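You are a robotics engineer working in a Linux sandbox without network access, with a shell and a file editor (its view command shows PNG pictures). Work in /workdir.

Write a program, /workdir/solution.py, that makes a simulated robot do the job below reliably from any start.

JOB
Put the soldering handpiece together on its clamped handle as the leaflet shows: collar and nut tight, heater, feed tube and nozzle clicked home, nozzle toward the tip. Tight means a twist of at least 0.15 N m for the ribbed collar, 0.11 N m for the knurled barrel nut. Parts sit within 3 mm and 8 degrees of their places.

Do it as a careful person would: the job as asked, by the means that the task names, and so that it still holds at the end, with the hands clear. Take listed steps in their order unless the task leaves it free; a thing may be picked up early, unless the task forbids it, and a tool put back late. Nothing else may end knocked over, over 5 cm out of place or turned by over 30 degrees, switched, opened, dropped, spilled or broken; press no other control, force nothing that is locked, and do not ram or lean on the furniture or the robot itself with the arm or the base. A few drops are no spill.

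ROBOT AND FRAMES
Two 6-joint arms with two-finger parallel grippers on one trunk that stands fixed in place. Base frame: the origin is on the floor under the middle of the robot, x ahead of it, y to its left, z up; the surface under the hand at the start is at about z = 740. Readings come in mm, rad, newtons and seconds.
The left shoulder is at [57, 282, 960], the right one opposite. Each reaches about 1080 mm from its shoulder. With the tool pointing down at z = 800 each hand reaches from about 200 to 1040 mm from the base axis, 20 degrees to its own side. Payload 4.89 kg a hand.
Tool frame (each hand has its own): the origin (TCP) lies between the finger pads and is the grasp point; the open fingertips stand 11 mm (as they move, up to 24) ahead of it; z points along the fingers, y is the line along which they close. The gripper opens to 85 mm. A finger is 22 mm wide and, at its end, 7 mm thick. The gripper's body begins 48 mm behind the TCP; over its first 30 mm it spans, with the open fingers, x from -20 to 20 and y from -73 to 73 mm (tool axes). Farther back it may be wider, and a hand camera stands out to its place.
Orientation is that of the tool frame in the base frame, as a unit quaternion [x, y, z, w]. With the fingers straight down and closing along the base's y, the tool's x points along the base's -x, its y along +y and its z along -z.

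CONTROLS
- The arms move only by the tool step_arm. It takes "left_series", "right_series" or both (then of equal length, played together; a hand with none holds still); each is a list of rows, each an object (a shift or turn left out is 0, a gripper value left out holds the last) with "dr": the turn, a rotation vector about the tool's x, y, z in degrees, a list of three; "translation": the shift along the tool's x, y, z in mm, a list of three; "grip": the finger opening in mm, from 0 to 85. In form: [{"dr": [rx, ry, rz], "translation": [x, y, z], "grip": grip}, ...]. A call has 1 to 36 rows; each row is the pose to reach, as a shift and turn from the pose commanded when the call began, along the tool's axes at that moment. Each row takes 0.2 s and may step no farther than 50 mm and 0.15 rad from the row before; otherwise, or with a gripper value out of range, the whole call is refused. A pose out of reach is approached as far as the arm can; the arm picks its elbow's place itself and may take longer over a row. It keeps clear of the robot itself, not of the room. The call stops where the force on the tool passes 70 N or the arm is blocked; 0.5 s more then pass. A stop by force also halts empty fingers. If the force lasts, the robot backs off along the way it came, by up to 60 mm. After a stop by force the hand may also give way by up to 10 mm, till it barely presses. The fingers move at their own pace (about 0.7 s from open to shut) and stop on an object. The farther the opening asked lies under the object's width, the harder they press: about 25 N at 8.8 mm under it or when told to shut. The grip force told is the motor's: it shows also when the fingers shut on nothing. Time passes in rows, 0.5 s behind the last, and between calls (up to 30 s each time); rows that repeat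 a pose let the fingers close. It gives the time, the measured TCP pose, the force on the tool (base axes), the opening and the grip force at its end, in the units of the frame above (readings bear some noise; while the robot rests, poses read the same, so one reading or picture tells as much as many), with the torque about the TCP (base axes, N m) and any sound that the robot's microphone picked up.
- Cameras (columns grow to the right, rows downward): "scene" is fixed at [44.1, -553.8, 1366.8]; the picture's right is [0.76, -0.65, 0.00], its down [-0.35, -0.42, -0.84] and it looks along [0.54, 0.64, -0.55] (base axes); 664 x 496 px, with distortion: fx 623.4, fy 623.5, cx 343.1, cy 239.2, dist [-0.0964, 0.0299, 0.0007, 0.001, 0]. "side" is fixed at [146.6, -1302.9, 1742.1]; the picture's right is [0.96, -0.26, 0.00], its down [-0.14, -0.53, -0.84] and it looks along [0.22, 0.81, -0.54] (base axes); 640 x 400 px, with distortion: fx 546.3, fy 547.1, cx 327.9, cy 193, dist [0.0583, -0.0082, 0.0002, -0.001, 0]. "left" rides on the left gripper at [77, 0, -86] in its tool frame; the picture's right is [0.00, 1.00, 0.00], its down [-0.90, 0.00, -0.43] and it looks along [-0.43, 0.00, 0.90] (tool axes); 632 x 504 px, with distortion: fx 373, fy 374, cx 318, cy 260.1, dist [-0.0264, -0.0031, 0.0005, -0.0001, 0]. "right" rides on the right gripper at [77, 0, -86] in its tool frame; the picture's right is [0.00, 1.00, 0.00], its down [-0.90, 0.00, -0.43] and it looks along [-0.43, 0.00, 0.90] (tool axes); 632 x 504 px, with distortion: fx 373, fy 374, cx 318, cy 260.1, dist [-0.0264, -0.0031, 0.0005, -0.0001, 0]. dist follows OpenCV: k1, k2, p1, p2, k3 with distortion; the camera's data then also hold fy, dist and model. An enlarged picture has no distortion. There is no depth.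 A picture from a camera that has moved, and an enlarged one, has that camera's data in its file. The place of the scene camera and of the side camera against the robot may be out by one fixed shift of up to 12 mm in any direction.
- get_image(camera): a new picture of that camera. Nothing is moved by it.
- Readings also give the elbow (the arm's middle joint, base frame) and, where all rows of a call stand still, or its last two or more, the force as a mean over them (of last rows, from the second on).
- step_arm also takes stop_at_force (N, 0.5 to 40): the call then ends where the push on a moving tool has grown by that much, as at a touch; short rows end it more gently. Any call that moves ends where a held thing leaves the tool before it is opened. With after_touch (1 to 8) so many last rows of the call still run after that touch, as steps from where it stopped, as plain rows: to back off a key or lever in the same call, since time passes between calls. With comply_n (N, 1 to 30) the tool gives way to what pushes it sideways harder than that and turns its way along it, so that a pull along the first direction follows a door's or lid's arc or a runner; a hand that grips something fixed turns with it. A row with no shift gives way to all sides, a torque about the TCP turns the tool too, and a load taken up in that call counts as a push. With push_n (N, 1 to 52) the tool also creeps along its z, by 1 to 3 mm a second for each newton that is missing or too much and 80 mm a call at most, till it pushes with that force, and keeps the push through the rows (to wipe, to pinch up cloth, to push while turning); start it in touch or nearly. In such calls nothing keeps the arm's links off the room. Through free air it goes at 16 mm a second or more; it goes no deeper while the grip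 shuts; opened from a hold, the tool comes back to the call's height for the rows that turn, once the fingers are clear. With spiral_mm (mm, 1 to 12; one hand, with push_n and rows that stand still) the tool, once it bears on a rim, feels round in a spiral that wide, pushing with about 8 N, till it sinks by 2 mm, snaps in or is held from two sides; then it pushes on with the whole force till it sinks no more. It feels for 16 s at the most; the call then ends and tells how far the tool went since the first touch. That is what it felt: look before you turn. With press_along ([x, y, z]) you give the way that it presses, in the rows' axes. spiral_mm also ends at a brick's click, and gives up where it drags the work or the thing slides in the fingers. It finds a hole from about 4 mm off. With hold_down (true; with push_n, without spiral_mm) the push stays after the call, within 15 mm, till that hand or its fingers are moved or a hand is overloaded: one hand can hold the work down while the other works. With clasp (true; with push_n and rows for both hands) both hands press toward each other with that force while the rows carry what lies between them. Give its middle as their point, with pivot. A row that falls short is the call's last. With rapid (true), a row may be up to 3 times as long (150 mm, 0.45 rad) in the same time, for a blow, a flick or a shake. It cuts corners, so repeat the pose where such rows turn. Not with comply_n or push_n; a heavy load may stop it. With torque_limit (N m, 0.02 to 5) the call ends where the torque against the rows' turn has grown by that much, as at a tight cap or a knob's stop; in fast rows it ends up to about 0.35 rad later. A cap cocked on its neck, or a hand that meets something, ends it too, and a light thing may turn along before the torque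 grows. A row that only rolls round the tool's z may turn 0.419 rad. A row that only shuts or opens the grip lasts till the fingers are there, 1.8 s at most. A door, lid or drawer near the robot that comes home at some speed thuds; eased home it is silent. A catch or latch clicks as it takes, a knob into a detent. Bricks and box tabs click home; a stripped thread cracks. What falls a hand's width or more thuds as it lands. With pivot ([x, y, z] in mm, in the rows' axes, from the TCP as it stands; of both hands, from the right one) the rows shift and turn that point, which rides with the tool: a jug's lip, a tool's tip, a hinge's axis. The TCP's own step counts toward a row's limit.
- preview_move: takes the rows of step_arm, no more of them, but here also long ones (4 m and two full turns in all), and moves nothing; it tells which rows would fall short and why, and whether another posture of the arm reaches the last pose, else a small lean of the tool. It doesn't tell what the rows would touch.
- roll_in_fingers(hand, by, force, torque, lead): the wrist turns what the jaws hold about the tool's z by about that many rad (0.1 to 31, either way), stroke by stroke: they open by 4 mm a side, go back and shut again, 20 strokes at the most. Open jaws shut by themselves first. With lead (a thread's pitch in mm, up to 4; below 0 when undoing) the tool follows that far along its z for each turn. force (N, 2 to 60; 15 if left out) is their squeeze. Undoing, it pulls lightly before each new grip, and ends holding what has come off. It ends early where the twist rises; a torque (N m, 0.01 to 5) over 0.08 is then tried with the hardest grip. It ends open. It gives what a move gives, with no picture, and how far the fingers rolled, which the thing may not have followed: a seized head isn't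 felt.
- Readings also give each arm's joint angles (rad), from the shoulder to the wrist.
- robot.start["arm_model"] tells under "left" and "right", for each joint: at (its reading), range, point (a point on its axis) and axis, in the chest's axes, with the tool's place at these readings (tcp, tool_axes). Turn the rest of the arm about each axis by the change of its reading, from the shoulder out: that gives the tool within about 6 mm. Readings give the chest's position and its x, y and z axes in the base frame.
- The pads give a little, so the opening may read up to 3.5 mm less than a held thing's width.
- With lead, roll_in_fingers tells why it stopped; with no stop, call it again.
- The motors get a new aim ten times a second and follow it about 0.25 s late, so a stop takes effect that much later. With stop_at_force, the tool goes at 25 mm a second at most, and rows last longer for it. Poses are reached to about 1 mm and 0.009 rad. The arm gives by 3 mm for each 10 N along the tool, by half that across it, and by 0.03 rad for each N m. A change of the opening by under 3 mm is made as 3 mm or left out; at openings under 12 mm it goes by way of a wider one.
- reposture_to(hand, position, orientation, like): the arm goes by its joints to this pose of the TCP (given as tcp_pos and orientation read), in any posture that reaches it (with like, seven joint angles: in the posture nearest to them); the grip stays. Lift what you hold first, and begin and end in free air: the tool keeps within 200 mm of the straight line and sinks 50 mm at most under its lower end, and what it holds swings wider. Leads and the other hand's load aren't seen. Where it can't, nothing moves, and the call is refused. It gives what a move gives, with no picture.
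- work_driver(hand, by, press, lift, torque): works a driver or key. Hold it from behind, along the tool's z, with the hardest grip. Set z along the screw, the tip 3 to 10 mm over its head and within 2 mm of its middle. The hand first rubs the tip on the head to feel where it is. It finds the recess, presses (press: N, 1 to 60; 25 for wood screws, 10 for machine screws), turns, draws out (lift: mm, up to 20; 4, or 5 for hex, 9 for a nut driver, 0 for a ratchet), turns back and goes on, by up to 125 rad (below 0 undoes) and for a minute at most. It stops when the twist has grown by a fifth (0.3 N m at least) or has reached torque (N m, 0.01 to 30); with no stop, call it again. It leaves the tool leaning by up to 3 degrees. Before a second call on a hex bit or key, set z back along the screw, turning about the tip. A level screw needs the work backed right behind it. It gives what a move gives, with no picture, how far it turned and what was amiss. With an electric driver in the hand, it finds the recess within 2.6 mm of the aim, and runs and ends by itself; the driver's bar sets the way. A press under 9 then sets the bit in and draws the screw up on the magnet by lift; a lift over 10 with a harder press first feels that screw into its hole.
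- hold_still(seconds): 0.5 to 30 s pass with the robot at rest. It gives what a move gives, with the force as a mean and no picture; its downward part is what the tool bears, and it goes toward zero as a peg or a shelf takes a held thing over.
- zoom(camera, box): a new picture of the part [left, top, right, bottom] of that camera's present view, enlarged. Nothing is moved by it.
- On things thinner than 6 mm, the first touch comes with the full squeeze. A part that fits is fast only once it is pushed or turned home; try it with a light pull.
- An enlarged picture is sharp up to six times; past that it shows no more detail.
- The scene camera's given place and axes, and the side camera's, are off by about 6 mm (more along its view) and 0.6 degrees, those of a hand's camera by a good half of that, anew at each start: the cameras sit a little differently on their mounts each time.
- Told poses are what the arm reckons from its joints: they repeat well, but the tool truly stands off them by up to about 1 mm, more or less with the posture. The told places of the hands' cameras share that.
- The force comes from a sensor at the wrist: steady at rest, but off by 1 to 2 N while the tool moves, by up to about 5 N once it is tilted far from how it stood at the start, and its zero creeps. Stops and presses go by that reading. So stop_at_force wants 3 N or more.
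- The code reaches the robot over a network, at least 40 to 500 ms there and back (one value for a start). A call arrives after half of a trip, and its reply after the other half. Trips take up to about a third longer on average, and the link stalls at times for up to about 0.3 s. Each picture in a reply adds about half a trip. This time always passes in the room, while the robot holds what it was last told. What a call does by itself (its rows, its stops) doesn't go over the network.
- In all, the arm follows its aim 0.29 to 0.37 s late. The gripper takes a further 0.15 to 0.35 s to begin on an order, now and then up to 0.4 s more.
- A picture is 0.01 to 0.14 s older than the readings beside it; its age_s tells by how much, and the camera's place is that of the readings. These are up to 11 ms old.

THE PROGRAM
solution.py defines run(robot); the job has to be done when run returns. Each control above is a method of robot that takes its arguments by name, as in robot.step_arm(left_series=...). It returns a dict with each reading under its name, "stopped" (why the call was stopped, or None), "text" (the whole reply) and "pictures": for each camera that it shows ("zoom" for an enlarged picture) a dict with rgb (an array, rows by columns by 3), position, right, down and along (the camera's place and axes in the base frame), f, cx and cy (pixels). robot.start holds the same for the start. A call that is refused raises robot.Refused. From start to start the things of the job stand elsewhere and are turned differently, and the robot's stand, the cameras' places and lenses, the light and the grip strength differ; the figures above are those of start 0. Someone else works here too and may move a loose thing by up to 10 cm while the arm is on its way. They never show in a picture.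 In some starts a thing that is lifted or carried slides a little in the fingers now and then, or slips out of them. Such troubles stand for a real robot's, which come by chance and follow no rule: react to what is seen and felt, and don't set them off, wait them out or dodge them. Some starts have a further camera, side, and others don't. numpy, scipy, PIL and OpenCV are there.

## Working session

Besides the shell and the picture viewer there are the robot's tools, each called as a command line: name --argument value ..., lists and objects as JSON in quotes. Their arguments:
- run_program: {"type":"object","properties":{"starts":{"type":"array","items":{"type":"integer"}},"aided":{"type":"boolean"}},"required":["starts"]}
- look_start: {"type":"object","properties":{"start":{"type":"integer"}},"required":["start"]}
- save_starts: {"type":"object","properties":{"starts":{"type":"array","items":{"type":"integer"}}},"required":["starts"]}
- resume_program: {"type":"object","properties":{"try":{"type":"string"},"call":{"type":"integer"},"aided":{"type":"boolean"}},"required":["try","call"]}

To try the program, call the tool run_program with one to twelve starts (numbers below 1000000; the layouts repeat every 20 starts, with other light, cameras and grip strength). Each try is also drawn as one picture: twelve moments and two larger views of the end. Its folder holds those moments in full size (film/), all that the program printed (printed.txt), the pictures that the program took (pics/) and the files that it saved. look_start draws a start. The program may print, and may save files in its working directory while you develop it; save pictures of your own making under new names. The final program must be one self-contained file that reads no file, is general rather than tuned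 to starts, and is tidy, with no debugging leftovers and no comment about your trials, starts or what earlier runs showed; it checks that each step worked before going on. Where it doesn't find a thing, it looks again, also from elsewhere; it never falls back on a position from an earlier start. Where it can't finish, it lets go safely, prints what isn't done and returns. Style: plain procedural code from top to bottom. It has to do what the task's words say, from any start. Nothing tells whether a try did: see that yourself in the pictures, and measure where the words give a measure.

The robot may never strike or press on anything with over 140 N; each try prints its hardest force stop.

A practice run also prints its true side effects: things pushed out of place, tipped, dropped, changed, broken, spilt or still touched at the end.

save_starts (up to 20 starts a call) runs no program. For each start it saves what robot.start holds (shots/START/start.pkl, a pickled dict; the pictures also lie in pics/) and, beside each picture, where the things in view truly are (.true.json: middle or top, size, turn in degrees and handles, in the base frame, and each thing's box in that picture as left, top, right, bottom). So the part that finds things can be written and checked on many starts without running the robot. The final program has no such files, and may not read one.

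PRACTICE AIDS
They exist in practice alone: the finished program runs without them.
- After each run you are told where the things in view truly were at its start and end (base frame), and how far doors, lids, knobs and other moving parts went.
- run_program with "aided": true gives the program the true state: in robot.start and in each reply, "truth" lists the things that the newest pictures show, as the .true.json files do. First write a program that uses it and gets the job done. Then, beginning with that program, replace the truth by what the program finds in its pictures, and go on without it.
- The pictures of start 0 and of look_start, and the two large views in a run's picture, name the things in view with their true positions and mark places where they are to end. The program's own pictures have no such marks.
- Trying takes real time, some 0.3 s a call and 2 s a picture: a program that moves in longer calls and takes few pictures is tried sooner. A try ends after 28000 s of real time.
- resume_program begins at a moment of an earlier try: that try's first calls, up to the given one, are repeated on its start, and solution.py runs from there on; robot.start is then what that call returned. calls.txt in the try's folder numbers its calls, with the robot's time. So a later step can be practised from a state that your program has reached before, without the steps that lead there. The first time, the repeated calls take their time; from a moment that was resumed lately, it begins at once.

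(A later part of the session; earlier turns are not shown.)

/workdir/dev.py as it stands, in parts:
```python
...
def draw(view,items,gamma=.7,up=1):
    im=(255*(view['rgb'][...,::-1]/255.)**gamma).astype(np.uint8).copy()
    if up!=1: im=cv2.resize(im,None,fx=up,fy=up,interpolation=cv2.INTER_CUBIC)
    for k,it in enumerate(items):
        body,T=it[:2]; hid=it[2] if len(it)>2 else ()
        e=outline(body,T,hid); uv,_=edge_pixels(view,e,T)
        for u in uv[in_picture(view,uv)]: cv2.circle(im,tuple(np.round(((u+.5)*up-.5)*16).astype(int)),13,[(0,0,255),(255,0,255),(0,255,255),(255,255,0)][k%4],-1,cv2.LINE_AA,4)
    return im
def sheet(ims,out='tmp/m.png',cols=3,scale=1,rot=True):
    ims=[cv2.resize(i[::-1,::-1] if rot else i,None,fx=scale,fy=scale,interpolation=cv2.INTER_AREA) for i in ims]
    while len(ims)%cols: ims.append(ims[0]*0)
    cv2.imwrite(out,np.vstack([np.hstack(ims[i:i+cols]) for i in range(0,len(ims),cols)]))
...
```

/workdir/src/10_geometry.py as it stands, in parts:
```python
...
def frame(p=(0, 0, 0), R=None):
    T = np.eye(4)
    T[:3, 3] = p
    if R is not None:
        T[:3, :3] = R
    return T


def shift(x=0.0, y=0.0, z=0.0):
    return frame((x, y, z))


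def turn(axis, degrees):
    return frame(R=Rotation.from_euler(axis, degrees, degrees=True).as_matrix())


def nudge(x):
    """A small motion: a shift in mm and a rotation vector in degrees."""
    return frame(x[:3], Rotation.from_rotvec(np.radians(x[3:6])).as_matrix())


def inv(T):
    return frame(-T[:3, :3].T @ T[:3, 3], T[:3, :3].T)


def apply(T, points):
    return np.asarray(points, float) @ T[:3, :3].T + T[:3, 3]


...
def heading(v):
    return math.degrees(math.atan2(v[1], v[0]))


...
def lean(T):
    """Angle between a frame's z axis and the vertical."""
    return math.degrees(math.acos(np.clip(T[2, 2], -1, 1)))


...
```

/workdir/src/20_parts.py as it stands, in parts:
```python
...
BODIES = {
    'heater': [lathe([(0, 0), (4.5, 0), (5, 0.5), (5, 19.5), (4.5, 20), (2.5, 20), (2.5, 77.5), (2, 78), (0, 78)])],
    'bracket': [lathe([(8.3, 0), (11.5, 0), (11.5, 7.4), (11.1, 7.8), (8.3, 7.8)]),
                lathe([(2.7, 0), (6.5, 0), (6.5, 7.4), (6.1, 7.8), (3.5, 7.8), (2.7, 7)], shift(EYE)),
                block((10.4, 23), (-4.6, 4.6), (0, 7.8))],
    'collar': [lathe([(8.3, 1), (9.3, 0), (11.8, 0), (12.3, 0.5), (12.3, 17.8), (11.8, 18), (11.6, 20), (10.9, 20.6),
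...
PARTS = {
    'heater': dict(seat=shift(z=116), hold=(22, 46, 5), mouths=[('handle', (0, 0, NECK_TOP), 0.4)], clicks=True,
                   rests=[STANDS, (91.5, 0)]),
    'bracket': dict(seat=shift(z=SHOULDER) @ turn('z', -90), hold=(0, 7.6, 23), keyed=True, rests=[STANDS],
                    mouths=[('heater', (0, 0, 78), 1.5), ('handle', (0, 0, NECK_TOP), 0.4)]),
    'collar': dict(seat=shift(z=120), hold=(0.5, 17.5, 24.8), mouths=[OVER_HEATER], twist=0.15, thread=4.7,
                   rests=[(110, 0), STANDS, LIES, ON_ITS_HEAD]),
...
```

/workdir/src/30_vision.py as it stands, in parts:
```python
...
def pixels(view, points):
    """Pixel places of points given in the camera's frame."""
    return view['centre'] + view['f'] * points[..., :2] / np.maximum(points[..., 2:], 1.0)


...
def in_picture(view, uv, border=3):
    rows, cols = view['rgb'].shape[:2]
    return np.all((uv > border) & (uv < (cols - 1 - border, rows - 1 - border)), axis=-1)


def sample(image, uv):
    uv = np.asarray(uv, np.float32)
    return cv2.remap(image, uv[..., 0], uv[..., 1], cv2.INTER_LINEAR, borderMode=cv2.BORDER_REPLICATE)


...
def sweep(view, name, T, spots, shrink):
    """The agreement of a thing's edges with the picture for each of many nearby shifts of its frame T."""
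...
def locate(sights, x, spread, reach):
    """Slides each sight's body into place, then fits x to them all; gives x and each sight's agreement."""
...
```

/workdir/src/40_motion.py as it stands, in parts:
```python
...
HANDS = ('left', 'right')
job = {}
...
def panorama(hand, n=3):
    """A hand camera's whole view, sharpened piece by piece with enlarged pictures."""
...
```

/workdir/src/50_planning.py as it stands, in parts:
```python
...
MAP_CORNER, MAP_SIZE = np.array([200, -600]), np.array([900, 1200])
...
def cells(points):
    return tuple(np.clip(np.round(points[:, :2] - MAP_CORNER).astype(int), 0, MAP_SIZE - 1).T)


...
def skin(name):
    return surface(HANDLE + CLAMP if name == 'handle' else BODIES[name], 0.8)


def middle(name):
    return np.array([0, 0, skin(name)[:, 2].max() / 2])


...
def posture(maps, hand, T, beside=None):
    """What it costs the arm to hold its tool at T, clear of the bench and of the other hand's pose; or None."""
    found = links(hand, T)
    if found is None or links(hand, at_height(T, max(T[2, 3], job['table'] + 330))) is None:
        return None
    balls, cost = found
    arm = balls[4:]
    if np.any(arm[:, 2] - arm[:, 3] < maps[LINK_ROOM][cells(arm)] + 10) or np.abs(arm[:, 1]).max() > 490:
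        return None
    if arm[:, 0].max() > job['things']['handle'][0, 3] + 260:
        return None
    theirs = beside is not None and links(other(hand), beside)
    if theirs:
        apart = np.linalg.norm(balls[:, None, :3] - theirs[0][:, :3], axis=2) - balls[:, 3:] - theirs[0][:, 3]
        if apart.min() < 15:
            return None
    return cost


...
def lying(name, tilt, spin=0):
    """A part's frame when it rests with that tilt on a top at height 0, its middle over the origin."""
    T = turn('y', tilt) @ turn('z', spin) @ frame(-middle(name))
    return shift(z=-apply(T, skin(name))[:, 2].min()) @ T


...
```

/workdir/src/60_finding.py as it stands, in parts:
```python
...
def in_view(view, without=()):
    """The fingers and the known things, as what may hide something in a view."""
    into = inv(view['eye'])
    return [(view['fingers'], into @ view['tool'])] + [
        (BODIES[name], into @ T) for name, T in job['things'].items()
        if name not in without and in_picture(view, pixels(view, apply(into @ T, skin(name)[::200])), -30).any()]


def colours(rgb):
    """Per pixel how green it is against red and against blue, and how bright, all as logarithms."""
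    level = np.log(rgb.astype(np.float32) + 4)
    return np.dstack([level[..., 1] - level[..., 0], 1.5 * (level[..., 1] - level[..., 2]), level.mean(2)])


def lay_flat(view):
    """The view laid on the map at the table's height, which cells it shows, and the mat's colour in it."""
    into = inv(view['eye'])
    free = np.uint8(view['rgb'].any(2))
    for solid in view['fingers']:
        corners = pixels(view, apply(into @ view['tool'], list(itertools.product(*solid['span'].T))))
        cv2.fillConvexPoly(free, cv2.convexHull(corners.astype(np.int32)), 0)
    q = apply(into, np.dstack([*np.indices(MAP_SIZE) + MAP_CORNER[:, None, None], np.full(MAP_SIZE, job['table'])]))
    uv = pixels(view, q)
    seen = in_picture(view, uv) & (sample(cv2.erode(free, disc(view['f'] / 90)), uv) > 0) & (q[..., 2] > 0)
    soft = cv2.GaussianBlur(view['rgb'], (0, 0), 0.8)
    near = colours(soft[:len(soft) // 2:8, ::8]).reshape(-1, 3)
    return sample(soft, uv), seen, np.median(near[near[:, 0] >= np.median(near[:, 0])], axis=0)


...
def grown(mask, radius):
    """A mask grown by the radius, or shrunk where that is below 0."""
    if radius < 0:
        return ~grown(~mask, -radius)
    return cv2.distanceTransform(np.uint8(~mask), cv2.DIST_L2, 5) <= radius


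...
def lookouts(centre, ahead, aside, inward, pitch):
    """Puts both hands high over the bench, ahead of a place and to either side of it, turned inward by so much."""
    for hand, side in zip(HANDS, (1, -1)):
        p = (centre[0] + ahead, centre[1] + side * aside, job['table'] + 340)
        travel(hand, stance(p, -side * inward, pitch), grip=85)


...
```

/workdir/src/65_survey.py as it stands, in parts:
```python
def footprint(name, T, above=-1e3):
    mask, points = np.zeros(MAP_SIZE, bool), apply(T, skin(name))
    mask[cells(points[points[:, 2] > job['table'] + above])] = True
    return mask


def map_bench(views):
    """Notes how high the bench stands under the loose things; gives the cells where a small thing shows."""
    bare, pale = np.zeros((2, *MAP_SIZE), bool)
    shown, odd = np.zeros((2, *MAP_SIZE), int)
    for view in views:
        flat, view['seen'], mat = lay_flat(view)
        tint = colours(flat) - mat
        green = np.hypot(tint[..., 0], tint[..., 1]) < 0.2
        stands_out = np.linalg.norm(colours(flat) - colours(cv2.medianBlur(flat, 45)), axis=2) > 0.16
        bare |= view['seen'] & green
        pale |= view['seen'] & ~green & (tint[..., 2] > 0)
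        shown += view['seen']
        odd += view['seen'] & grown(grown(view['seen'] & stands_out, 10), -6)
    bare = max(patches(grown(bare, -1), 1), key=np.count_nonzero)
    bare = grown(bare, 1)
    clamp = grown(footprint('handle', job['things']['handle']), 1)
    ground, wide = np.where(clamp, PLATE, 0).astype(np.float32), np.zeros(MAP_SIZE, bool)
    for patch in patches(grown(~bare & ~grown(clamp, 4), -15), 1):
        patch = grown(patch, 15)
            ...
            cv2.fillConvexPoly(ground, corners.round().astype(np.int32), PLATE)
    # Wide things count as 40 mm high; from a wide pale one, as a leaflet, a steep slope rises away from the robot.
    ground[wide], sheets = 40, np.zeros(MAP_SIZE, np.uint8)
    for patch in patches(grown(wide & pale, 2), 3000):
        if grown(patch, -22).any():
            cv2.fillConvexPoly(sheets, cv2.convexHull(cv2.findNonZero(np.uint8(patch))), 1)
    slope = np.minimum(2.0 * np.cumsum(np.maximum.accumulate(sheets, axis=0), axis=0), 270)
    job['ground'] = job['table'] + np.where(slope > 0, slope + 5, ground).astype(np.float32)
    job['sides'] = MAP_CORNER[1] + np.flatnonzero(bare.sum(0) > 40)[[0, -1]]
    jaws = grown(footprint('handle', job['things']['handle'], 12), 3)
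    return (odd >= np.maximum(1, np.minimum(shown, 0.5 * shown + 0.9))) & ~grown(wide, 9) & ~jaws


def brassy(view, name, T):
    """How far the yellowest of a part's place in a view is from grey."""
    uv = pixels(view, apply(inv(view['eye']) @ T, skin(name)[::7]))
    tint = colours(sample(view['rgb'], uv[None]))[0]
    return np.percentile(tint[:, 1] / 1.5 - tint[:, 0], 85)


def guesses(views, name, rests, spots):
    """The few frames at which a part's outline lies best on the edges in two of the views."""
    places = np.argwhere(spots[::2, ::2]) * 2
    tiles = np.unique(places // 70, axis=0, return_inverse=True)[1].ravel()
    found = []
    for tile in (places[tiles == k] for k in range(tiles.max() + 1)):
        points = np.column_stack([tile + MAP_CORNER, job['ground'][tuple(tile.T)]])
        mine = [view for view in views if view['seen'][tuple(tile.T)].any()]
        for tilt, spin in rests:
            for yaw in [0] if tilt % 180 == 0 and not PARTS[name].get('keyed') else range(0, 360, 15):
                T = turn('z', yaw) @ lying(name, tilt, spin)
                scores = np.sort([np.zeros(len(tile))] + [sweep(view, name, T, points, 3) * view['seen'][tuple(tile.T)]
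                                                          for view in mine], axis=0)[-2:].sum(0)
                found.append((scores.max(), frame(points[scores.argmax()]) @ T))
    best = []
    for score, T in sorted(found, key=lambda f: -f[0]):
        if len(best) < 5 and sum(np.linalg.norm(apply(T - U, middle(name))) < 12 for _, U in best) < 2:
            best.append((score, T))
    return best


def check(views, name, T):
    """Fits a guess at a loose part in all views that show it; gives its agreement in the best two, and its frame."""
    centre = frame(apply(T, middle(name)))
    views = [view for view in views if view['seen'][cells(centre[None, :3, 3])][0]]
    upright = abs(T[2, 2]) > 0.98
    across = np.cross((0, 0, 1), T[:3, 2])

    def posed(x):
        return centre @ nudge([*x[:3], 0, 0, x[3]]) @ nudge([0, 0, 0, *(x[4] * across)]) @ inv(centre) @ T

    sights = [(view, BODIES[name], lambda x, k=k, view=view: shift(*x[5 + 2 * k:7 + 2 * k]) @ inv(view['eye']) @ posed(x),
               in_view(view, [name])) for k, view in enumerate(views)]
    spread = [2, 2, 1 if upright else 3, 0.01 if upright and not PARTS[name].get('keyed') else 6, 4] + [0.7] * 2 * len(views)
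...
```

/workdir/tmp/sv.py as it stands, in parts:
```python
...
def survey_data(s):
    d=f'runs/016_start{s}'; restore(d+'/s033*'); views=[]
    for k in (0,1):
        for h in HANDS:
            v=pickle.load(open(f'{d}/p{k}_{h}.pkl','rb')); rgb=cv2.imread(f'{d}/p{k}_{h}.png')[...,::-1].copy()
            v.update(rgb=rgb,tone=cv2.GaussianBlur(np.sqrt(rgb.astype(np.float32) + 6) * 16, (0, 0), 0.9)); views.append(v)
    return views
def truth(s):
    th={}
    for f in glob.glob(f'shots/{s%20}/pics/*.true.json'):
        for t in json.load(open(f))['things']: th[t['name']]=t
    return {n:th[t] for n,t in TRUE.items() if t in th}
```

View /workdir/tmp/m.png

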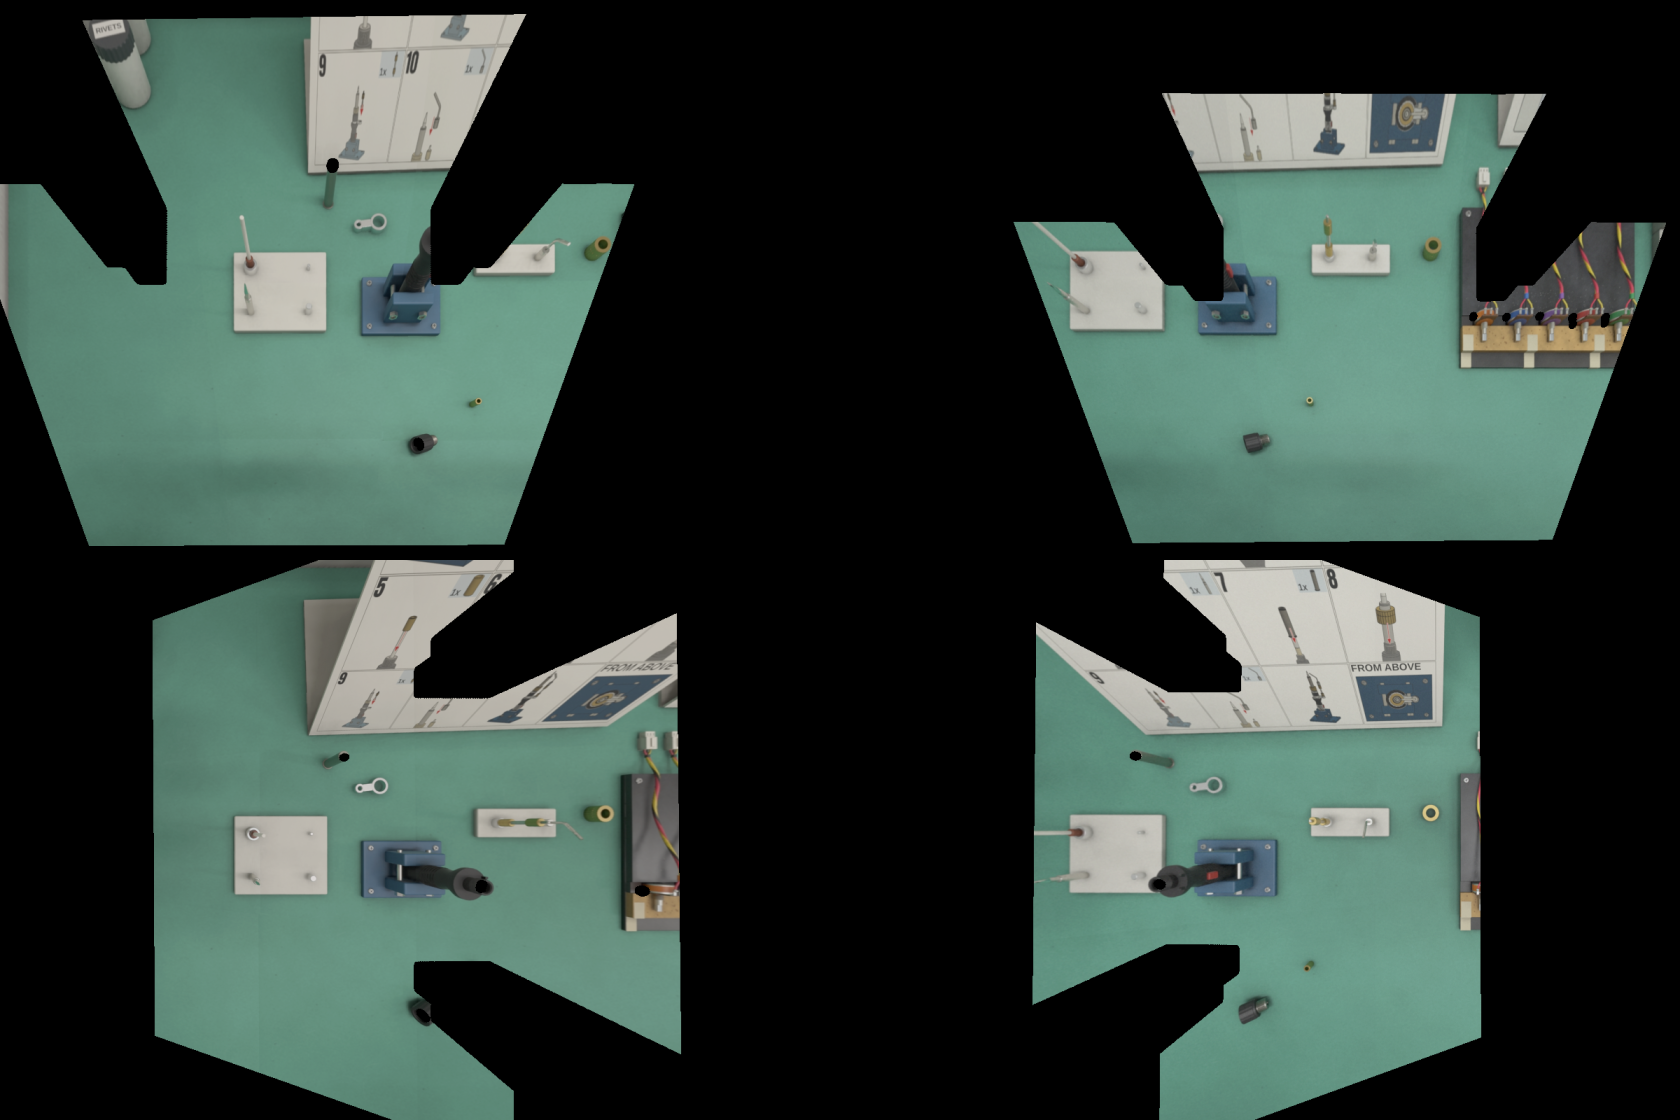

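```bash
cd /workdir; python3 - <<'EOF'
import re
p='src/60_finding.py'; s=open(p).read()
s=s.replace("""    free = np.uint8(view['rgb'].any(2))
""","""    free = np.ones(view['rgb'].shape[:2], np.uint8)
""")
s=s.replace("seen = in_picture(view, uv) & (sample(cv2.erode(free","seen = in_picture(view, uv, view['f'] / 90) & (sample(cv2.erode(free")
open(p,'w').write(s)
p='src/65_survey.py'; s=open(p).read()
s=s.replace("pale |= view['seen'] & ~green & (tint[..., 2] > 0)","pale |= view['seen'] & ~green & (tint[..., 2] > 0.1) & (tint[..., 1] < 0.2)")
s=s.replace("    job['sides'] = MAP_CORNER[1] + np.flatnonzero(bare.sum(0) > 40)[[0, -1]]\n","    job['left_end'] = MAP_CORNER[1] + np.flatnonzero(bare.sum(0) > 40)[-1]\n")
open(p,'w').write(s)
EOF
cat > tmp/f7.py <<'EOF'
from tmp.sv import *
import sys
ims=[]
for s in map(int,sys.argv[2:]):
    views=survey_data(s); t=time.time()
    spots=map_bench(views); tr=truth(s)
    n=sys.argv[1]
    c=np.array(tr[n]['centre'][:2]); near=np.linalg.norm(np.stack(np.indices(MAP_SIZE),-1)+MAP_CORNER-c,axis=-1)<20
    g=guesses(views,n,PARTS[n]['rests'],spots&near)
    print(s,tr[n])
    for sc,T in g[:2]:
        f,U=check(views,n,T); print('  %.2f %.2f'%(sc,f),'tilt',lean(U),'heading',heading(U[:3,2]),heading(T[:3,2]))
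    f,U=check(views,n,g[0][1])
    for v in views:
        uv=pixels(v,apply(inv(v['eye']),apply(U,middle(n))))
        im=draw(v,[(BODIES[n],inv(v['eye'])@U)],up=1)
        ims.append(cv2.resize(cv2.getRectSubPix(im,(130,130),tuple(map(float,uv))),None,fx=2.5,fy=2.5,interpolation=cv2.INTER_CUBIC))
sheet(ims,cols=4,scale=.8)
EOF
./py tmp/f7.py collar 20 28 32 34 26
```

```text
20 {'name': 'ribbed collar', 'centre': [633.0, -17.0, 753.0], 'size': [25.0, 25.0, 32.0], 'yaw': -8.0, 'tilt': 110, 'foot_top_z': [733.0, 773.0], 'box': [59, 228, 87, 255]}
       collar [632.   -16.   753.09] [0.75 0.78 0.5 ] [-0.05  0.22 -0.29 -3.18 -0.08] [0.   0.   0.07]
  1.28 0.77 tilt 109.92113870871248 heading -48.18215611407176 -45.000000000000014
       collar [630.   -16.   753.09] [0.68 0.62 0.3 ] [ 0.93  0.   -0.13  6.23  2.62] [ 0.   -0.02  0.06]
  1.03 0.65 tilt 112.45859971494507 heading -53.772457156591 -59.99999999999999
       collar [632.   -16.   753.09] [0.75 0.78 0.5 ] [-0.05  0.22 -0.29 -3.18 -0.08] [0.   0.   0.07]
28 {'name': 'ribbed collar', 'centre': [710.0, 84.0, 753.0], 'size': [25.0, 25.0, 32.0], 'yaw': -63.0, 'tilt': 110, 'foot_top_z': [735.0, 770.0], 'box': [73, 314, 99, 334]}
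       collar [710.   86.  752.8] [0.61 0.79 0.46] [-1.43 -1.65  0.07 -3.25 -0.65] [0.   0.09 0.05]
  1.15 0.70 tilt 109.38578691000254 heading -63.24552341754093 -59.99999999999999
       collar [706.   84.  752.8] [0.48 0.65 0.23] [ 1.31 -0.07  0.16  5.    1.49] [-0.01  0.08  0.04]
  0.94 0.56 tilt 111.40159902414585 heading -70.00260460417111 -75.00000000000003
       collar [710.   86.  752.8] [0.61 0.79 0.46] [-1.43 -1.65  0.07 -3.25 -0.65] [0.   0.09 0.05]
32 {'name': 'ribbed collar', 'centre': [497.0, 51.0, 753.0], 'size': [25.0, 25.0, 32.0], 'yaw': 81.0, 'tilt': 110, 'foot_top_z': [733.0, 773.0]}
       collar [496.    50.   752.59] [0.56 0.76 0.47 0.7 ] [ 0.23 -0.49 -0.16 -2.67  0.19] [0.15 0.13 0.2  0.14]
  1.28 0.73 tilt 110.17803088093227 heading 42.3259562368904 45.00000000000001
       collar [498.    48.   752.59] [0.57 0.78 0.47 0.71] [-1.58  1.33 -0.11 10.95  0.06] [0.15 0.13 0.19 0.14]
  1.09 0.74 tilt 110.05976020913506 heading 40.946836185348786 29.999999999999996
       collar [496.    50.   752.59] [0.56 0.76 0.47 0.7 ] [ 0.23 -0.49 -0.16 -2.67  0.19] [0.15 0.13 0.2  0.14]
34 {'name': 'ribbed collar', 'centre': [329.0, -25.0, 753.0], 'size': [25.0, 25.0, 32.0], 'yaw': 131.0, 'tilt': 110, 'foot_top_z': [735.0, 770.0]}
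       collar [328.   -28.   752.39] [0.51 0.71 0.72] [ 0.35  1.72 -1.15 -8.54  0.13] [ 0.09 -0.02 -0.06]
  1.14 0.71 tilt 110.1244728732809 heading 126.46231245407309 135.0
       collar [330.   -26.   752.39] [0.52 0.7  0.72] [-1.57 -0.14 -1.15  5.97 -0.08] [ 0.09 -0.02 -0.06]
  1.14 0.71 tilt 109.92076606901287 heading 125.9743545547534 119.99999999999999
       collar [328.   -28.   752.39] [0.51 0.71 0.72] [ 0.35  1.72 -1.15 -8.54  0.13] [ 0.09 -0.02 -0.06]
26 {'name': 'ribbed collar', 'centre': [366.0, 0.0, 753.0], 'size': [25.0, 25.0, 32.0], 'yaw': -105.0, 'tilt': 110, 'foot_top_z': [733.0, 772.0]}
       collar [364.    -2.   752.41] [0.8  0.53 0.69 0.5 ] [ 1.09  1.68  1.29  3.61 -0.88] [0.05 0.07 0.05 0.08]
  1.28 0.75 tilt 109.16870011623041 heading -71.38585771532807 -75.00000000000003
       collar [366.     0.   752.41] [0.47 0.26 0.6  0.32] [ 0.31  0.88  0.34 -1.84  1.31] [0.04 0.06 0.04 0.06]
  1.11 0.53 tilt 111.22675760941469 heading -61.83911276192697 -59.99999999999999
       collar [364.    -2.   752.41] [0.8  0.53 0.69 0.5 ] [ 1.09  1.68  1.29  3.61 -0.88] [0.05 0.07 0.05 0.08]
```

View /workdir/tmp/m.png

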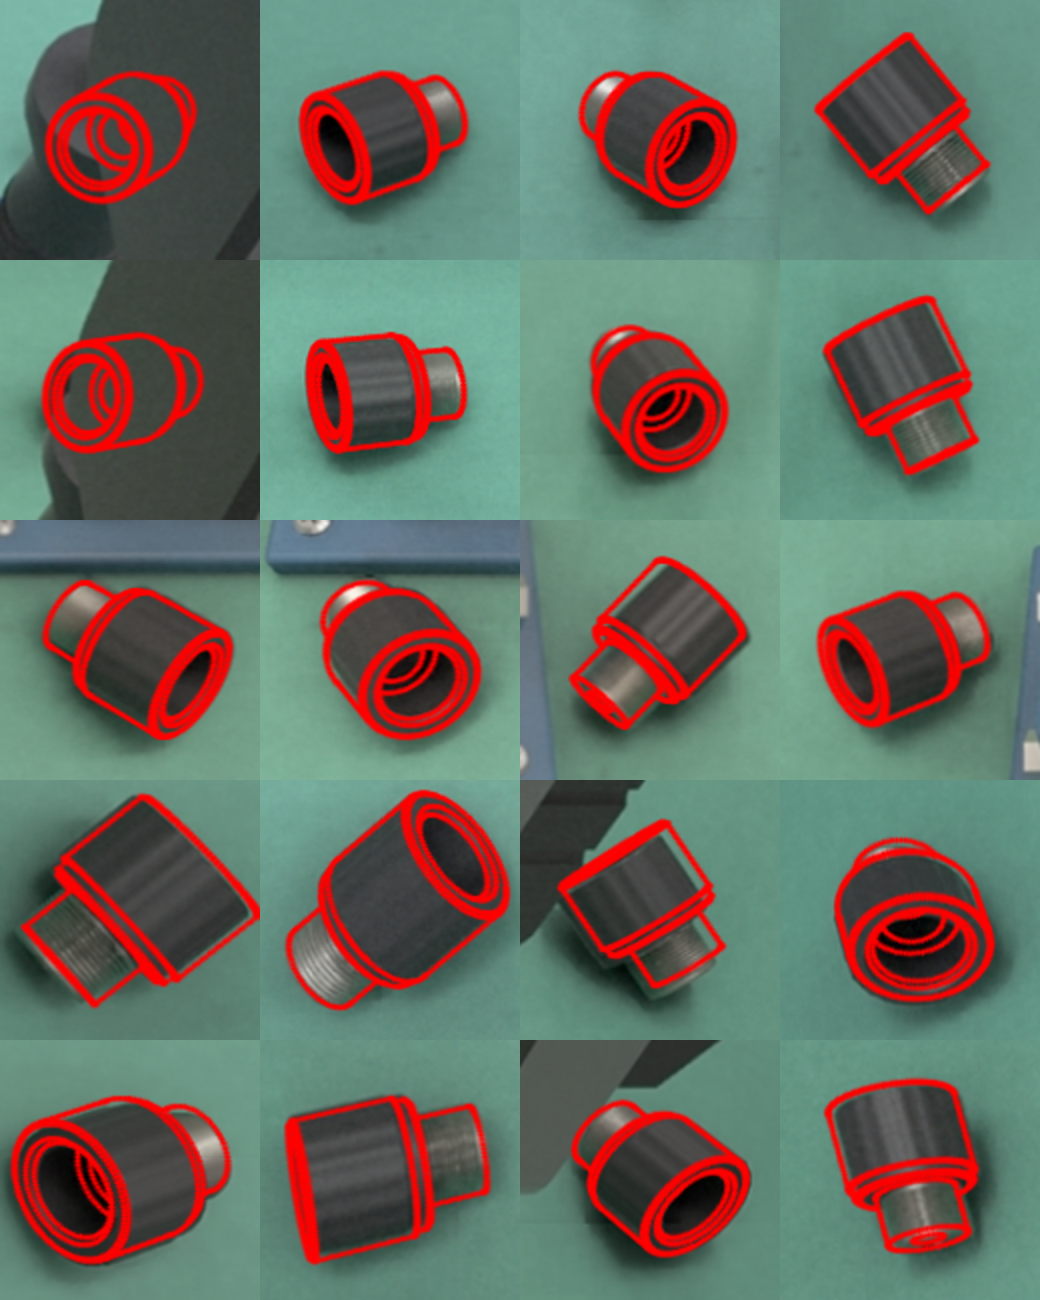

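```bash
cd /workdir; python3 - <<'EOF'
p='src/65_survey.py'; s=open(p).read()
i=s.index("def brassy")
s=s[:i]+'''def brassy(view, name, T):
    """How far the yellowest of a part's place in a view is from grey."""
    uv = pixels(view, apply(inv(view['eye']) @ T, skin(name)[::7]))
    tint = colours(sample(view['rgb'], uv[None]))[0]
    return np.percentile(tint[:, 1] / 1.5 - tint[:, 0], 85)


def guesses(views, name, rests, spots):
    """The few frames at which a part's outline lies best on the edges in two of the views."""
    places = np.argwhere(spots[::2, ::2]) * 2
    tiles = np.unique(places // 70, axis=0, return_inverse=True)[1].ravel()
    found = []
    for tile in (places[tiles == k] for k in set(tiles)):
        points = np.column_stack([tile + MAP_CORNER, job['ground'][tuple(tile.T)]])
        mine = [view for view in views if view['seen'][tuple(tile.T)].any()]
        for tilt, spin in rests:
            for yaw in [0] if tilt % 180 == 0 and not PARTS[name].get('keyed') else range(0, 360, 15):
                T = turn('z', yaw) @ lying(name, tilt, spin)
                scores = np.sort([np.zeros(len(tile))] + [sweep(view, name, T, points, 3) * view['seen'][tuple(tile.T)]
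                                                          for view in mine], axis=0)[-2:].sum(0)
                found.append((scores.max(), frame(points[scores.argmax()]) @ T))
    best = []
    for score, T in sorted(found, key=lambda f: -f[0]):
        if len(best) < 3 + len(rests) and sum(np.linalg.norm(apply(T - U, middle(name))) < 12 for U in best) < len(rests):
            best.append(T)
    return best


def check(views, name, T):
    """Fits a guess at a loose part in all views that show it; gives its agreement in the best two, and its frame."""
    centre = frame(apply(T, middle(name)))
    views = [view for view in views if view['seen'][cells(centre[None, :3, 3])][0]]
    if len(views) < 2:
        return 0.0, T
    upright = abs(T[2, 2]) > 0.98
    across = np.cross((0, 0, 1), T[:3, 2])

    def posed(x):
        return centre @ nudge([*x[:3], 0, 0, x[3]]) @ nudge([0, 0, 0, *(x[4] * across)]) @ inv(centre) @ T

    sights = [(view, BODIES[name], lambda x, k=k, view=view: shift(*x[5 + 2 * k:7 + 2 * k]) @ inv(view['eye']) @ posed(x),
               in_view(view, [name])) for k, view in enumerate(views)]
    spread = [2, 2, 1 if upright else 3, 0.01 if upright and not PARTS[name].get('keyed') else 6, 4] + [0.7] * 2 * len(views)
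    x, scores = locate(sights, np.zeros(len(spread)), spread, 3)
    yellow = np.median([brassy(view, name, posed(x)) for view in views])
    print('      ', name, centre[:3, 3], 'tilt %.0f' % lean(T), np.array(scores), x[:5], 'yellow %.2f' % yellow)  #D
    return sum(sorted(scores)[-2:]) / 2 - 0.3 * (PARTS[name].get('brass', yellow > 0.4) != (yellow > 0.4)), posed(x)


def recognise(views, spots):
    """Gives each loose part the place that bears it out best; the clearest matches choose first."""
    def taken():
        return np.any([footprint(name, T, 0) for name, T in job['things'].items() if name != 'handle'] + [spots & False], axis=0)

    found = [(*check(views, name, job['things'].pop(name)), name) for name in job['loose'] if name in job['things']]
    for ways, least in ((0, 0.62), (1, 0.7), (None, 0.55)):
        free = spots & ~grown(taken(), 5)
        for name in (name for name in job['loose'] if name not in job['things'] and ways != 0):
            found += [(*check(views, name, T), name) for T in guesses(views, name, PARTS[name]['rests'][:ways], free)]
        for score, T, name in sorted(found, key=lambda f: -f[0]):
            if score > least and name not in job['things'] and (footprint(name, T) & taken()).sum() < 12:
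                job['things'][name] = T
                print('found', name, '%.2f' % score, apply(T, middle(name)), 'tilt %.0f' % lean(T))  #D


def survey(wanted):
    """Maps the bench and seeks the loose parts, from further lookouts till the wanted ones are found."""
    views = []
    for k, lookout in enumerate(((-190, 150, 0, 0), (60, 200, 90, 0), (-20, 150, 0, -5), (-260, 260, 0, -12))):
        lookouts(job['things']['handle'][:2, 3], *lookout)
        views += [panorama(hand) for hand in HANDS]
        if k > 0:
            recognise(views, map_bench(views))
            if all(name in job['things'] for name in wanted):
                return
'''
open(p,'w').write(s)
p='src/20_parts.py'; s=open(p).read()
s=s.replace("twist=0.15, thread=4.7,","twist=0.15, thread=4.7, brass=False,")
open(p,'w').write(s)
p='src/50_planning.py'; s=open(p).read()
s=s.replace("np.abs(arm[:, 1]).max() > 490","arm[:, 1].max() > job['left_end'] - 95")
open(p,'w').write(s)
EOF
cat > tmp/f8.py <<'EOF'
from tmp.sv import *
import sys,builtins,io,contextlib
for s in map(int,sys.argv[1:]):
    views=survey_data(s); t=time.process_time(); job['loose']=list(PARTS)
    buf=io.StringIO()
    with contextlib.redirect_stdout(buf): recognise(views,map_bench(views))
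    open(f'tmp/rec{s}.txt','w').write(buf.getvalue())
    tr=truth(s); sc={l.split()[1]:l.split()[2] for l in buf.getvalue().splitlines() if l.startswith('found')}
    print(s,'%.0fs'%(time.process_time()-t),job['left_end'],' | '.join('%s %s d%.0f t%.0f'%(n[:4],sc[n],np.linalg.norm(apply(job['things'][n],middle(n))[:2]-tr[n]['centre'][:2]),lean(job['things'][n])) if n in job['things'] else n+' MISSING' for n in PARTS),flush=True)
    pickle.dump(dict(job),open(f'tmp/job{s}.pkl','wb'))
EOF
export OMP_NUM_THREADS=1; (./py tmp/f8.py 20 23 24 25 26 28 > tmp/o1.txt 2>&1 &  ./py tmp/f8.py 31 32 34 35 36 > tmp/o2.txt 2>&1; wait); cat tmp/o1.txt tmp/o2.txt
```

```text
20 63s 589 heat 0.77 d1 t0 | brac 0.79 d10 t0 | coll 0.77 d2 t110 | spac 0.92 d2 t0 | tip 0.68 d1 t0 | barr 0.81 d1 t0 | nut 0.93 d2 t0 | tube 0.75 d2 t0 | nozz 0.73 d8 t0
23 50s 599 heat 0.77 d3 t0 | brac 0.79 d10 t0 | coll 0.80 d1 t110 | spac 0.93 d1 t0 | tip 0.67 d3 t0 | barr 0.83 d2 t0 | nut 0.93 d1 t0 | tube 0.73 d1 t0 | nozz 0.71 d8 t0
24 65s 584 heat 0.76 d1 t0 | brac 0.77 d13 t0 | collar MISSING | spac 0.92 d1 t0 | tip 0.67 d1 t0 | barr 0.82 d1 t0 | nut 0.91 d1 t0 | tube 0.74 d1 t0 | nozz 0.70 d8 t0
25 77s 584 heat 0.77 d2 t0 | brac 0.78 d10 t0 | collar MISSING | spac 0.92 d2 t0 | tip 0.68 d2 t0 | barr 0.89 d1 t0 | nut 0.93 d2 t0 | tube 0.74 d2 t0 | nozz 0.71 d6 t0
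26 65s 587 heat 0.74 d1 t0 | brac 0.77 d12 t0 | coll 0.75 d1 t109 | spac 0.92 d1 t0 | tip 0.64 d1 t0 | barr 0.85 d1 t0 | nut 0.96 d1 t0 | tube 0.71 d1 t0 | nozz 0.68 d8 t0
28 50s 599 heat 0.74 d1 t0 | brac 0.79 d11 t0 | coll 0.70 d1 t109 | spac 0.92 d2 t0 | tip 0.67 d1 t0 | barr 0.66 d3 t89 | nut 0.91 d1 t0 | tube 0.74 d2 t0 | nozz 0.71 d7 t0
31 77s 599 heat 0.76 d6 t0 | brac 0.80 d14 t0 | coll 0.79 d1 t110 | spac 0.88 d6 t0 | tip 0.64 d6 t0 | barr 0.89 d2 t0 | nut 0.92 d3 t0 | tube 0.73 d0 t0 | nozz 0.71 d8 t0
32 61s 584 heat 0.72 d2 t0 | brac 0.76 d14 t0 | coll 0.73 d2 t110 | spac 0.89 d2 t0 | tip 0.67 d2 t0 | barr 0.83 d3 t0 | nut 0.92 d2 t0 | tube 0.73 d3 t0 | nozz 0.70 d8 t0
34 56s 590 heat 0.77 d1 t0 | brac 0.75 d11 t0 | coll 0.71 d1 t110 | spac 0.89 d2 t0 | tip 0.68 d1 t0 | barr 0.83 d1 t0 | nut 0.92 d1 t0 | tube 0.73 d0 t0 | nozz 0.68 d9 t0
35 70s 590 heat 0.74 d1 t0 | brac 0.81 d13 t0 | coll 0.71 d1 t109 | spac 0.93 d1 t0 | tip 0.65 d1 t0 | barr 0.83 d1 t0 | nut 0.93 d1 t0 | tube 0.73 d0 t0 | nozz 0.69 d9 t0
36 73s 599 heat 0.71 d0 t0 | brac 0.78 d12 t0 | coll 0.63 d2 t110 | spac 0.93 d1 t0 | tip 0.68 d1 t0 | barr 0.77 d0 t0 | nut 0.92 d1 t0 | tube 0.72 d0 t0 | nozz 0.70 d9 t0
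```

```bash
cd /workdir; grep -h collar tmp/rec24.txt tmp/rec25.txt tmp/rec36.txt; grep -v '#' runs/016_start31/log.txt; grep -E "heater|spacer" tmp/rec31.txt; ./py tmp/f7.py collar 24 25 36
```

```text
       collar [624.    22.   753.03] tilt 110 [ 0.28 -0.22  0.42  0.18] [-0.77 -1.74 -4.52 -2.13 -1.88] yellow 0.51
       collar [676.   114.   753.03] tilt 110 [0.26 0.37 0.37] [-0.05 -1.06  0.63  3.27  0.43] yellow 0.00
       collar [622.    46.   753.03] tilt 110 [0.05 0.06 0.2  0.41] [ 0.05 -1.62  3.53  2.   -3.32] yellow 0.64
       collar [676.    42.   753.03] tilt 110 [0.43 0.43 0.04 0.11] [ 2.67  0.41 -6.18  0.78 -1.88] yellow -0.02
       collar [622.    34.   755.96] tilt 0 [0.45 0.37 0.59 0.61] [-0.86  0.95 -2.31 -0.    0.  ] yellow 0.69
       collar [598.    28.   760.66] tilt 90 [0.1  0.22 0.49 0.47] [-0.32 -1.15  1.08 -0.15  1.19] yellow -0.15
       collar [598.    38.   760.66] tilt 90 [ 0.16 -0.01  0.44  0.51] [-0.91 -1.48  3.47 -0.3   2.51] yellow 0.15
       collar [ 600.   -104.    752.66] tilt 90 [0.04 0.05 0.27 0.38] [ 0.06  0.64 -0.03 -1.13  1.19] yellow 0.05
       collar [ 606.   -138.    760.66] tilt 90 [ 0.04 -0.01  0.32  0.32] [ 1.38  0.1  -3.45 -0.27 -1.  ] yellow 0.05
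       collar [676.   114.   753.03] tilt 110 [0.26 0.37 0.37] [-0.05 -1.06  0.63  3.27  0.43] yellow 0.00
       collar [ 600.   -130.    752.66] tilt 90 [0.02 0.04 0.27 0.17] [ 0.38  0.95 -0.6   6.6   3.8 ] yellow 0.04
       collar [676.    70.   752.54] tilt 110 [0.29 0.   0.41 0.33] [ 0.37 -1.06  0.38 -2.6   1.71] yellow -0.00
       collar [ 422.   -222.    752.54] tilt 110 [ 0.33  0.34 -0.06] [-0.15 -0.73 -0.15  1.35 -1.12] yellow 0.60
       collar [572.   240.   752.54] tilt 110 [0.33 0.42 0.03 0.05] [ 1.94  2.68 -1.84 -1.48  2.  ] yellow 0.06
       collar [ 432.   -230.    752.54] tilt 110 [0.22 0.31 0.3 ] [-1.89  1.15 -2.65 -3.13 -0.06] yellow 0.62
       collar [ 428.   -226.    755.48] tilt 0 [0.68 0.55 0.49] [ 0.15  1.05 -2.34  0.    0.  ] yellow 0.61
       collar [646.    30.   760.18] tilt 90 [0.22 0.18 0.5  0.34] [ 1.03  0.02 -0.45 -7.82 -0.43] yellow -0.24
       collar [646.    28.   760.18] tilt 90 [0.11 0.19 0.46 0.42] [-0.08 -2.63  0.22 -0.93 -1.17] yellow -0.21
       collar [686.   234.   752.18] tilt 90 [-0.07 -0.    0.38  0.23] [ 0.16  1.72 -0.45 -6.33  2.23] yellow 0.07
       collar [676.    70.   752.54] tilt 110 [0.29 0.   0.41 0.33] [ 0.37 -1.06  0.38 -2.6   1.71] yellow -0.00
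       collar [654.    30.   752.18] tilt 90 [0.12 0.17 0.46 0.52] [-0.12  1.46  1.02 -0.62 -4.54] yellow -0.33
       collar [ 696.   -156.    752.18] tilt 90 [-0.01 -0.05  0.43  0.39] [ 0.28 -0.32 -4.08  2.38 -1.46] yellow 0.06
       collar [434.   -76.   752.77] tilt 110 [0.62 0.58 0.65 0.6 ] [ 0.85  0.52 -2.08 -1.64 -0.19] yellow 0.09
       collar [544.   236.   760.77] tilt 110 [0.08 0.   0.47 0.57] [ 0.03  0.89 -1.4  -0.06 -8.23] yellow 0.17
       collar [412.    28.   752.77] tilt 110 [0.16 0.35 0.47] [ 1.22  0.81 -6.64 -1.59 -3.13] yellow 0.55
       collar [648.    84.   752.77] tilt 110 [-0.1   0.37  0.45  0.08] [-0.05 -0.01  1.52 -3.73 -5.82] yellow -0.05
       collar [416.    26.   755.71] tilt 0 [0.57 0.69 0.54] [ 0.68  0.31 -3.21  0.    0.  ] yellow 0.61
       collar [434.   -76.   752.77] tilt 110 [0.62 0.58 0.65 0.6 ] [ 0.85  0.52 -2.08 -1.64 -0.19] yellow 0.09
       collar [598.    78.   760.41] tilt 90 [0.07 0.2  0.4  0.44] [ 0.53 -0.43  1.4   2.93 -0.8 ] yellow -0.14
       collar [602.   -50.   752.41] tilt 90 [0.04 0.07 0.26 0.24] [ 0.63  0.72 -1.35 -0.05  1.74] yellow 0.10
       collar [618.   206.   760.41] tilt 90 [0.04 0.09 0.36 0.45] [ 0.44  1.81  2.64 -0.24  1.5 ] yellow 0.10
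       collar [ 648.   -102.    752.41] tilt 90 [ 0.02 -0.06  0.36  0.35] [-0.07 -1.76 -4.53  2.46  0.71] yellow 0.09
       collar [638.   240.   752.41] tilt 90 [ 0.01 -0.05  0.32  0.25] [ 0.35  1.21  2.07 -4.48 -0.23] yellow 0.10
found collar 0.63 [434.85 -75.48 750.69] tilt 110
handle 0.67995137 [662.8   81.03 740.  ] -0.8830992641111954
cal 0.75 [ 0.09  1.88  4.08  0.09 -0.31  0.01]
cal 0.77 [-1.08 -3.33  2.48  0.15 -0.08  0.01]
cal 0.84 [-0.92 -2.85  2.41  0.08  0.01  0.67]
cal 0.76 [ 4.16 -4.47  0.86 -0.13  0.18 -0.15]
cal 0.72 [-1.27 -2.86  1.4   0.2   0.04 -0.03]
cal 0.69 [-1.04 -2.03  0.35  0.17  0.14 -0.04]
calibrated left [-2.07  1.43 -2.45  0.12 -0.12  0.03 -3.5  -2.13 -0.07  0.63] [659.28  78.96 739.93] -0.2550665826294597 0.6625865867329969 [0.91 0.16]
cal 0.72 [ 2.21 -0.17  0.58  0.49 -0.08  0.03]
cal 0.78 [-0.17  2.08  1.52  0.01  0.14 -0.04]
cal 0.8 [ 0.76  1.15 -0.66 -0.39 -0.05 -0.43]
cal 0.7 [-2.9   1.27  1.26 -0.33  0.07  0.1 ]
cal 0.71 [0.18 2.49 2.14 0.13 0.4  0.  ]
cal 0.69 [ 0.48  1.77  3.25  0.25  0.48 -0.01]
calibrated right [ 1.19 -0.29 -1.74 -0.32 -0.27 -0.15  1.44  2.12  1.77 -0.24] [660.73  81.07 741.71] -0.49750184187177265 1.0519371894557767 [1.21 0.1 ]
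== snap calibrated call 33 t 79.7 cpu 18
       heater [716.   290.   787.82] tilt 0 [0.43 0.75 0.23 0.76] [-0.63  1.33 -0.02 -0.    0.  ] yellow 0.31
       heater [734.   310.   787.82] tilt 0 [-0.03  0.42  0.26 -0.01] [-0.3   0.27 -3.08  0.    0.  ] yellow -0.12
       heater [706.    84.   779.82] tilt 0 [-0.1   0.19  0.41  0.36] [-1.33  0.24 -3.02  0.    0.  ] yellow -0.27
       heater [746.   -58.   779.82] tilt 0 [0.13 0.26 0.37] [-3.65  0.26 -1.04  0.    0.  ] yellow 0.03
       spacer [782.   252.   748.32] tilt 0 [ 0.16  0.88 -0.05  0.89] [ 0.01 -1.44  0.78  0.    0.  ] yellow 0.60
       spacer [ 724.   -110.    756.32] tilt 0 [0.47 0.42 0.43 0.49] [ 0.08  0.87 -0.99 -0.    0.  ] yellow 0.12
       spacer [654.   210.   756.32] tilt 0 [0.05 0.57 0.65 0.58] [-0.69  0.78  0.9   0.    0.  ] yellow 0.08
       spacer [728.   -32.   756.32] tilt 0 [0.34 0.24 0.51] [ 0.38  0.61  0.17 -0.    0.  ] yellow 0.14
found spacer 0.88 [782.01 250.56 749.11] tilt 0
found heater 0.76 [715.37 291.33 787.8 ] tilt 0
24 {'name': 'ribbed collar', 'centre': [670.0, 116.0, 753.0], 'size': [25.0, 25.0, 32.0], 'yaw': -105.0, 'tilt': 110, 'foot_top_z': [732.0, 773.0], 'box': [224, 264, 248, 293]}Traceback (most recent call last):
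  File "/workdir/tmp/f7.py", line 11, in <module>
    for sc,T in g[:2]:
        ^^^^
ValueError: too many values to unpack (expected 2)
```

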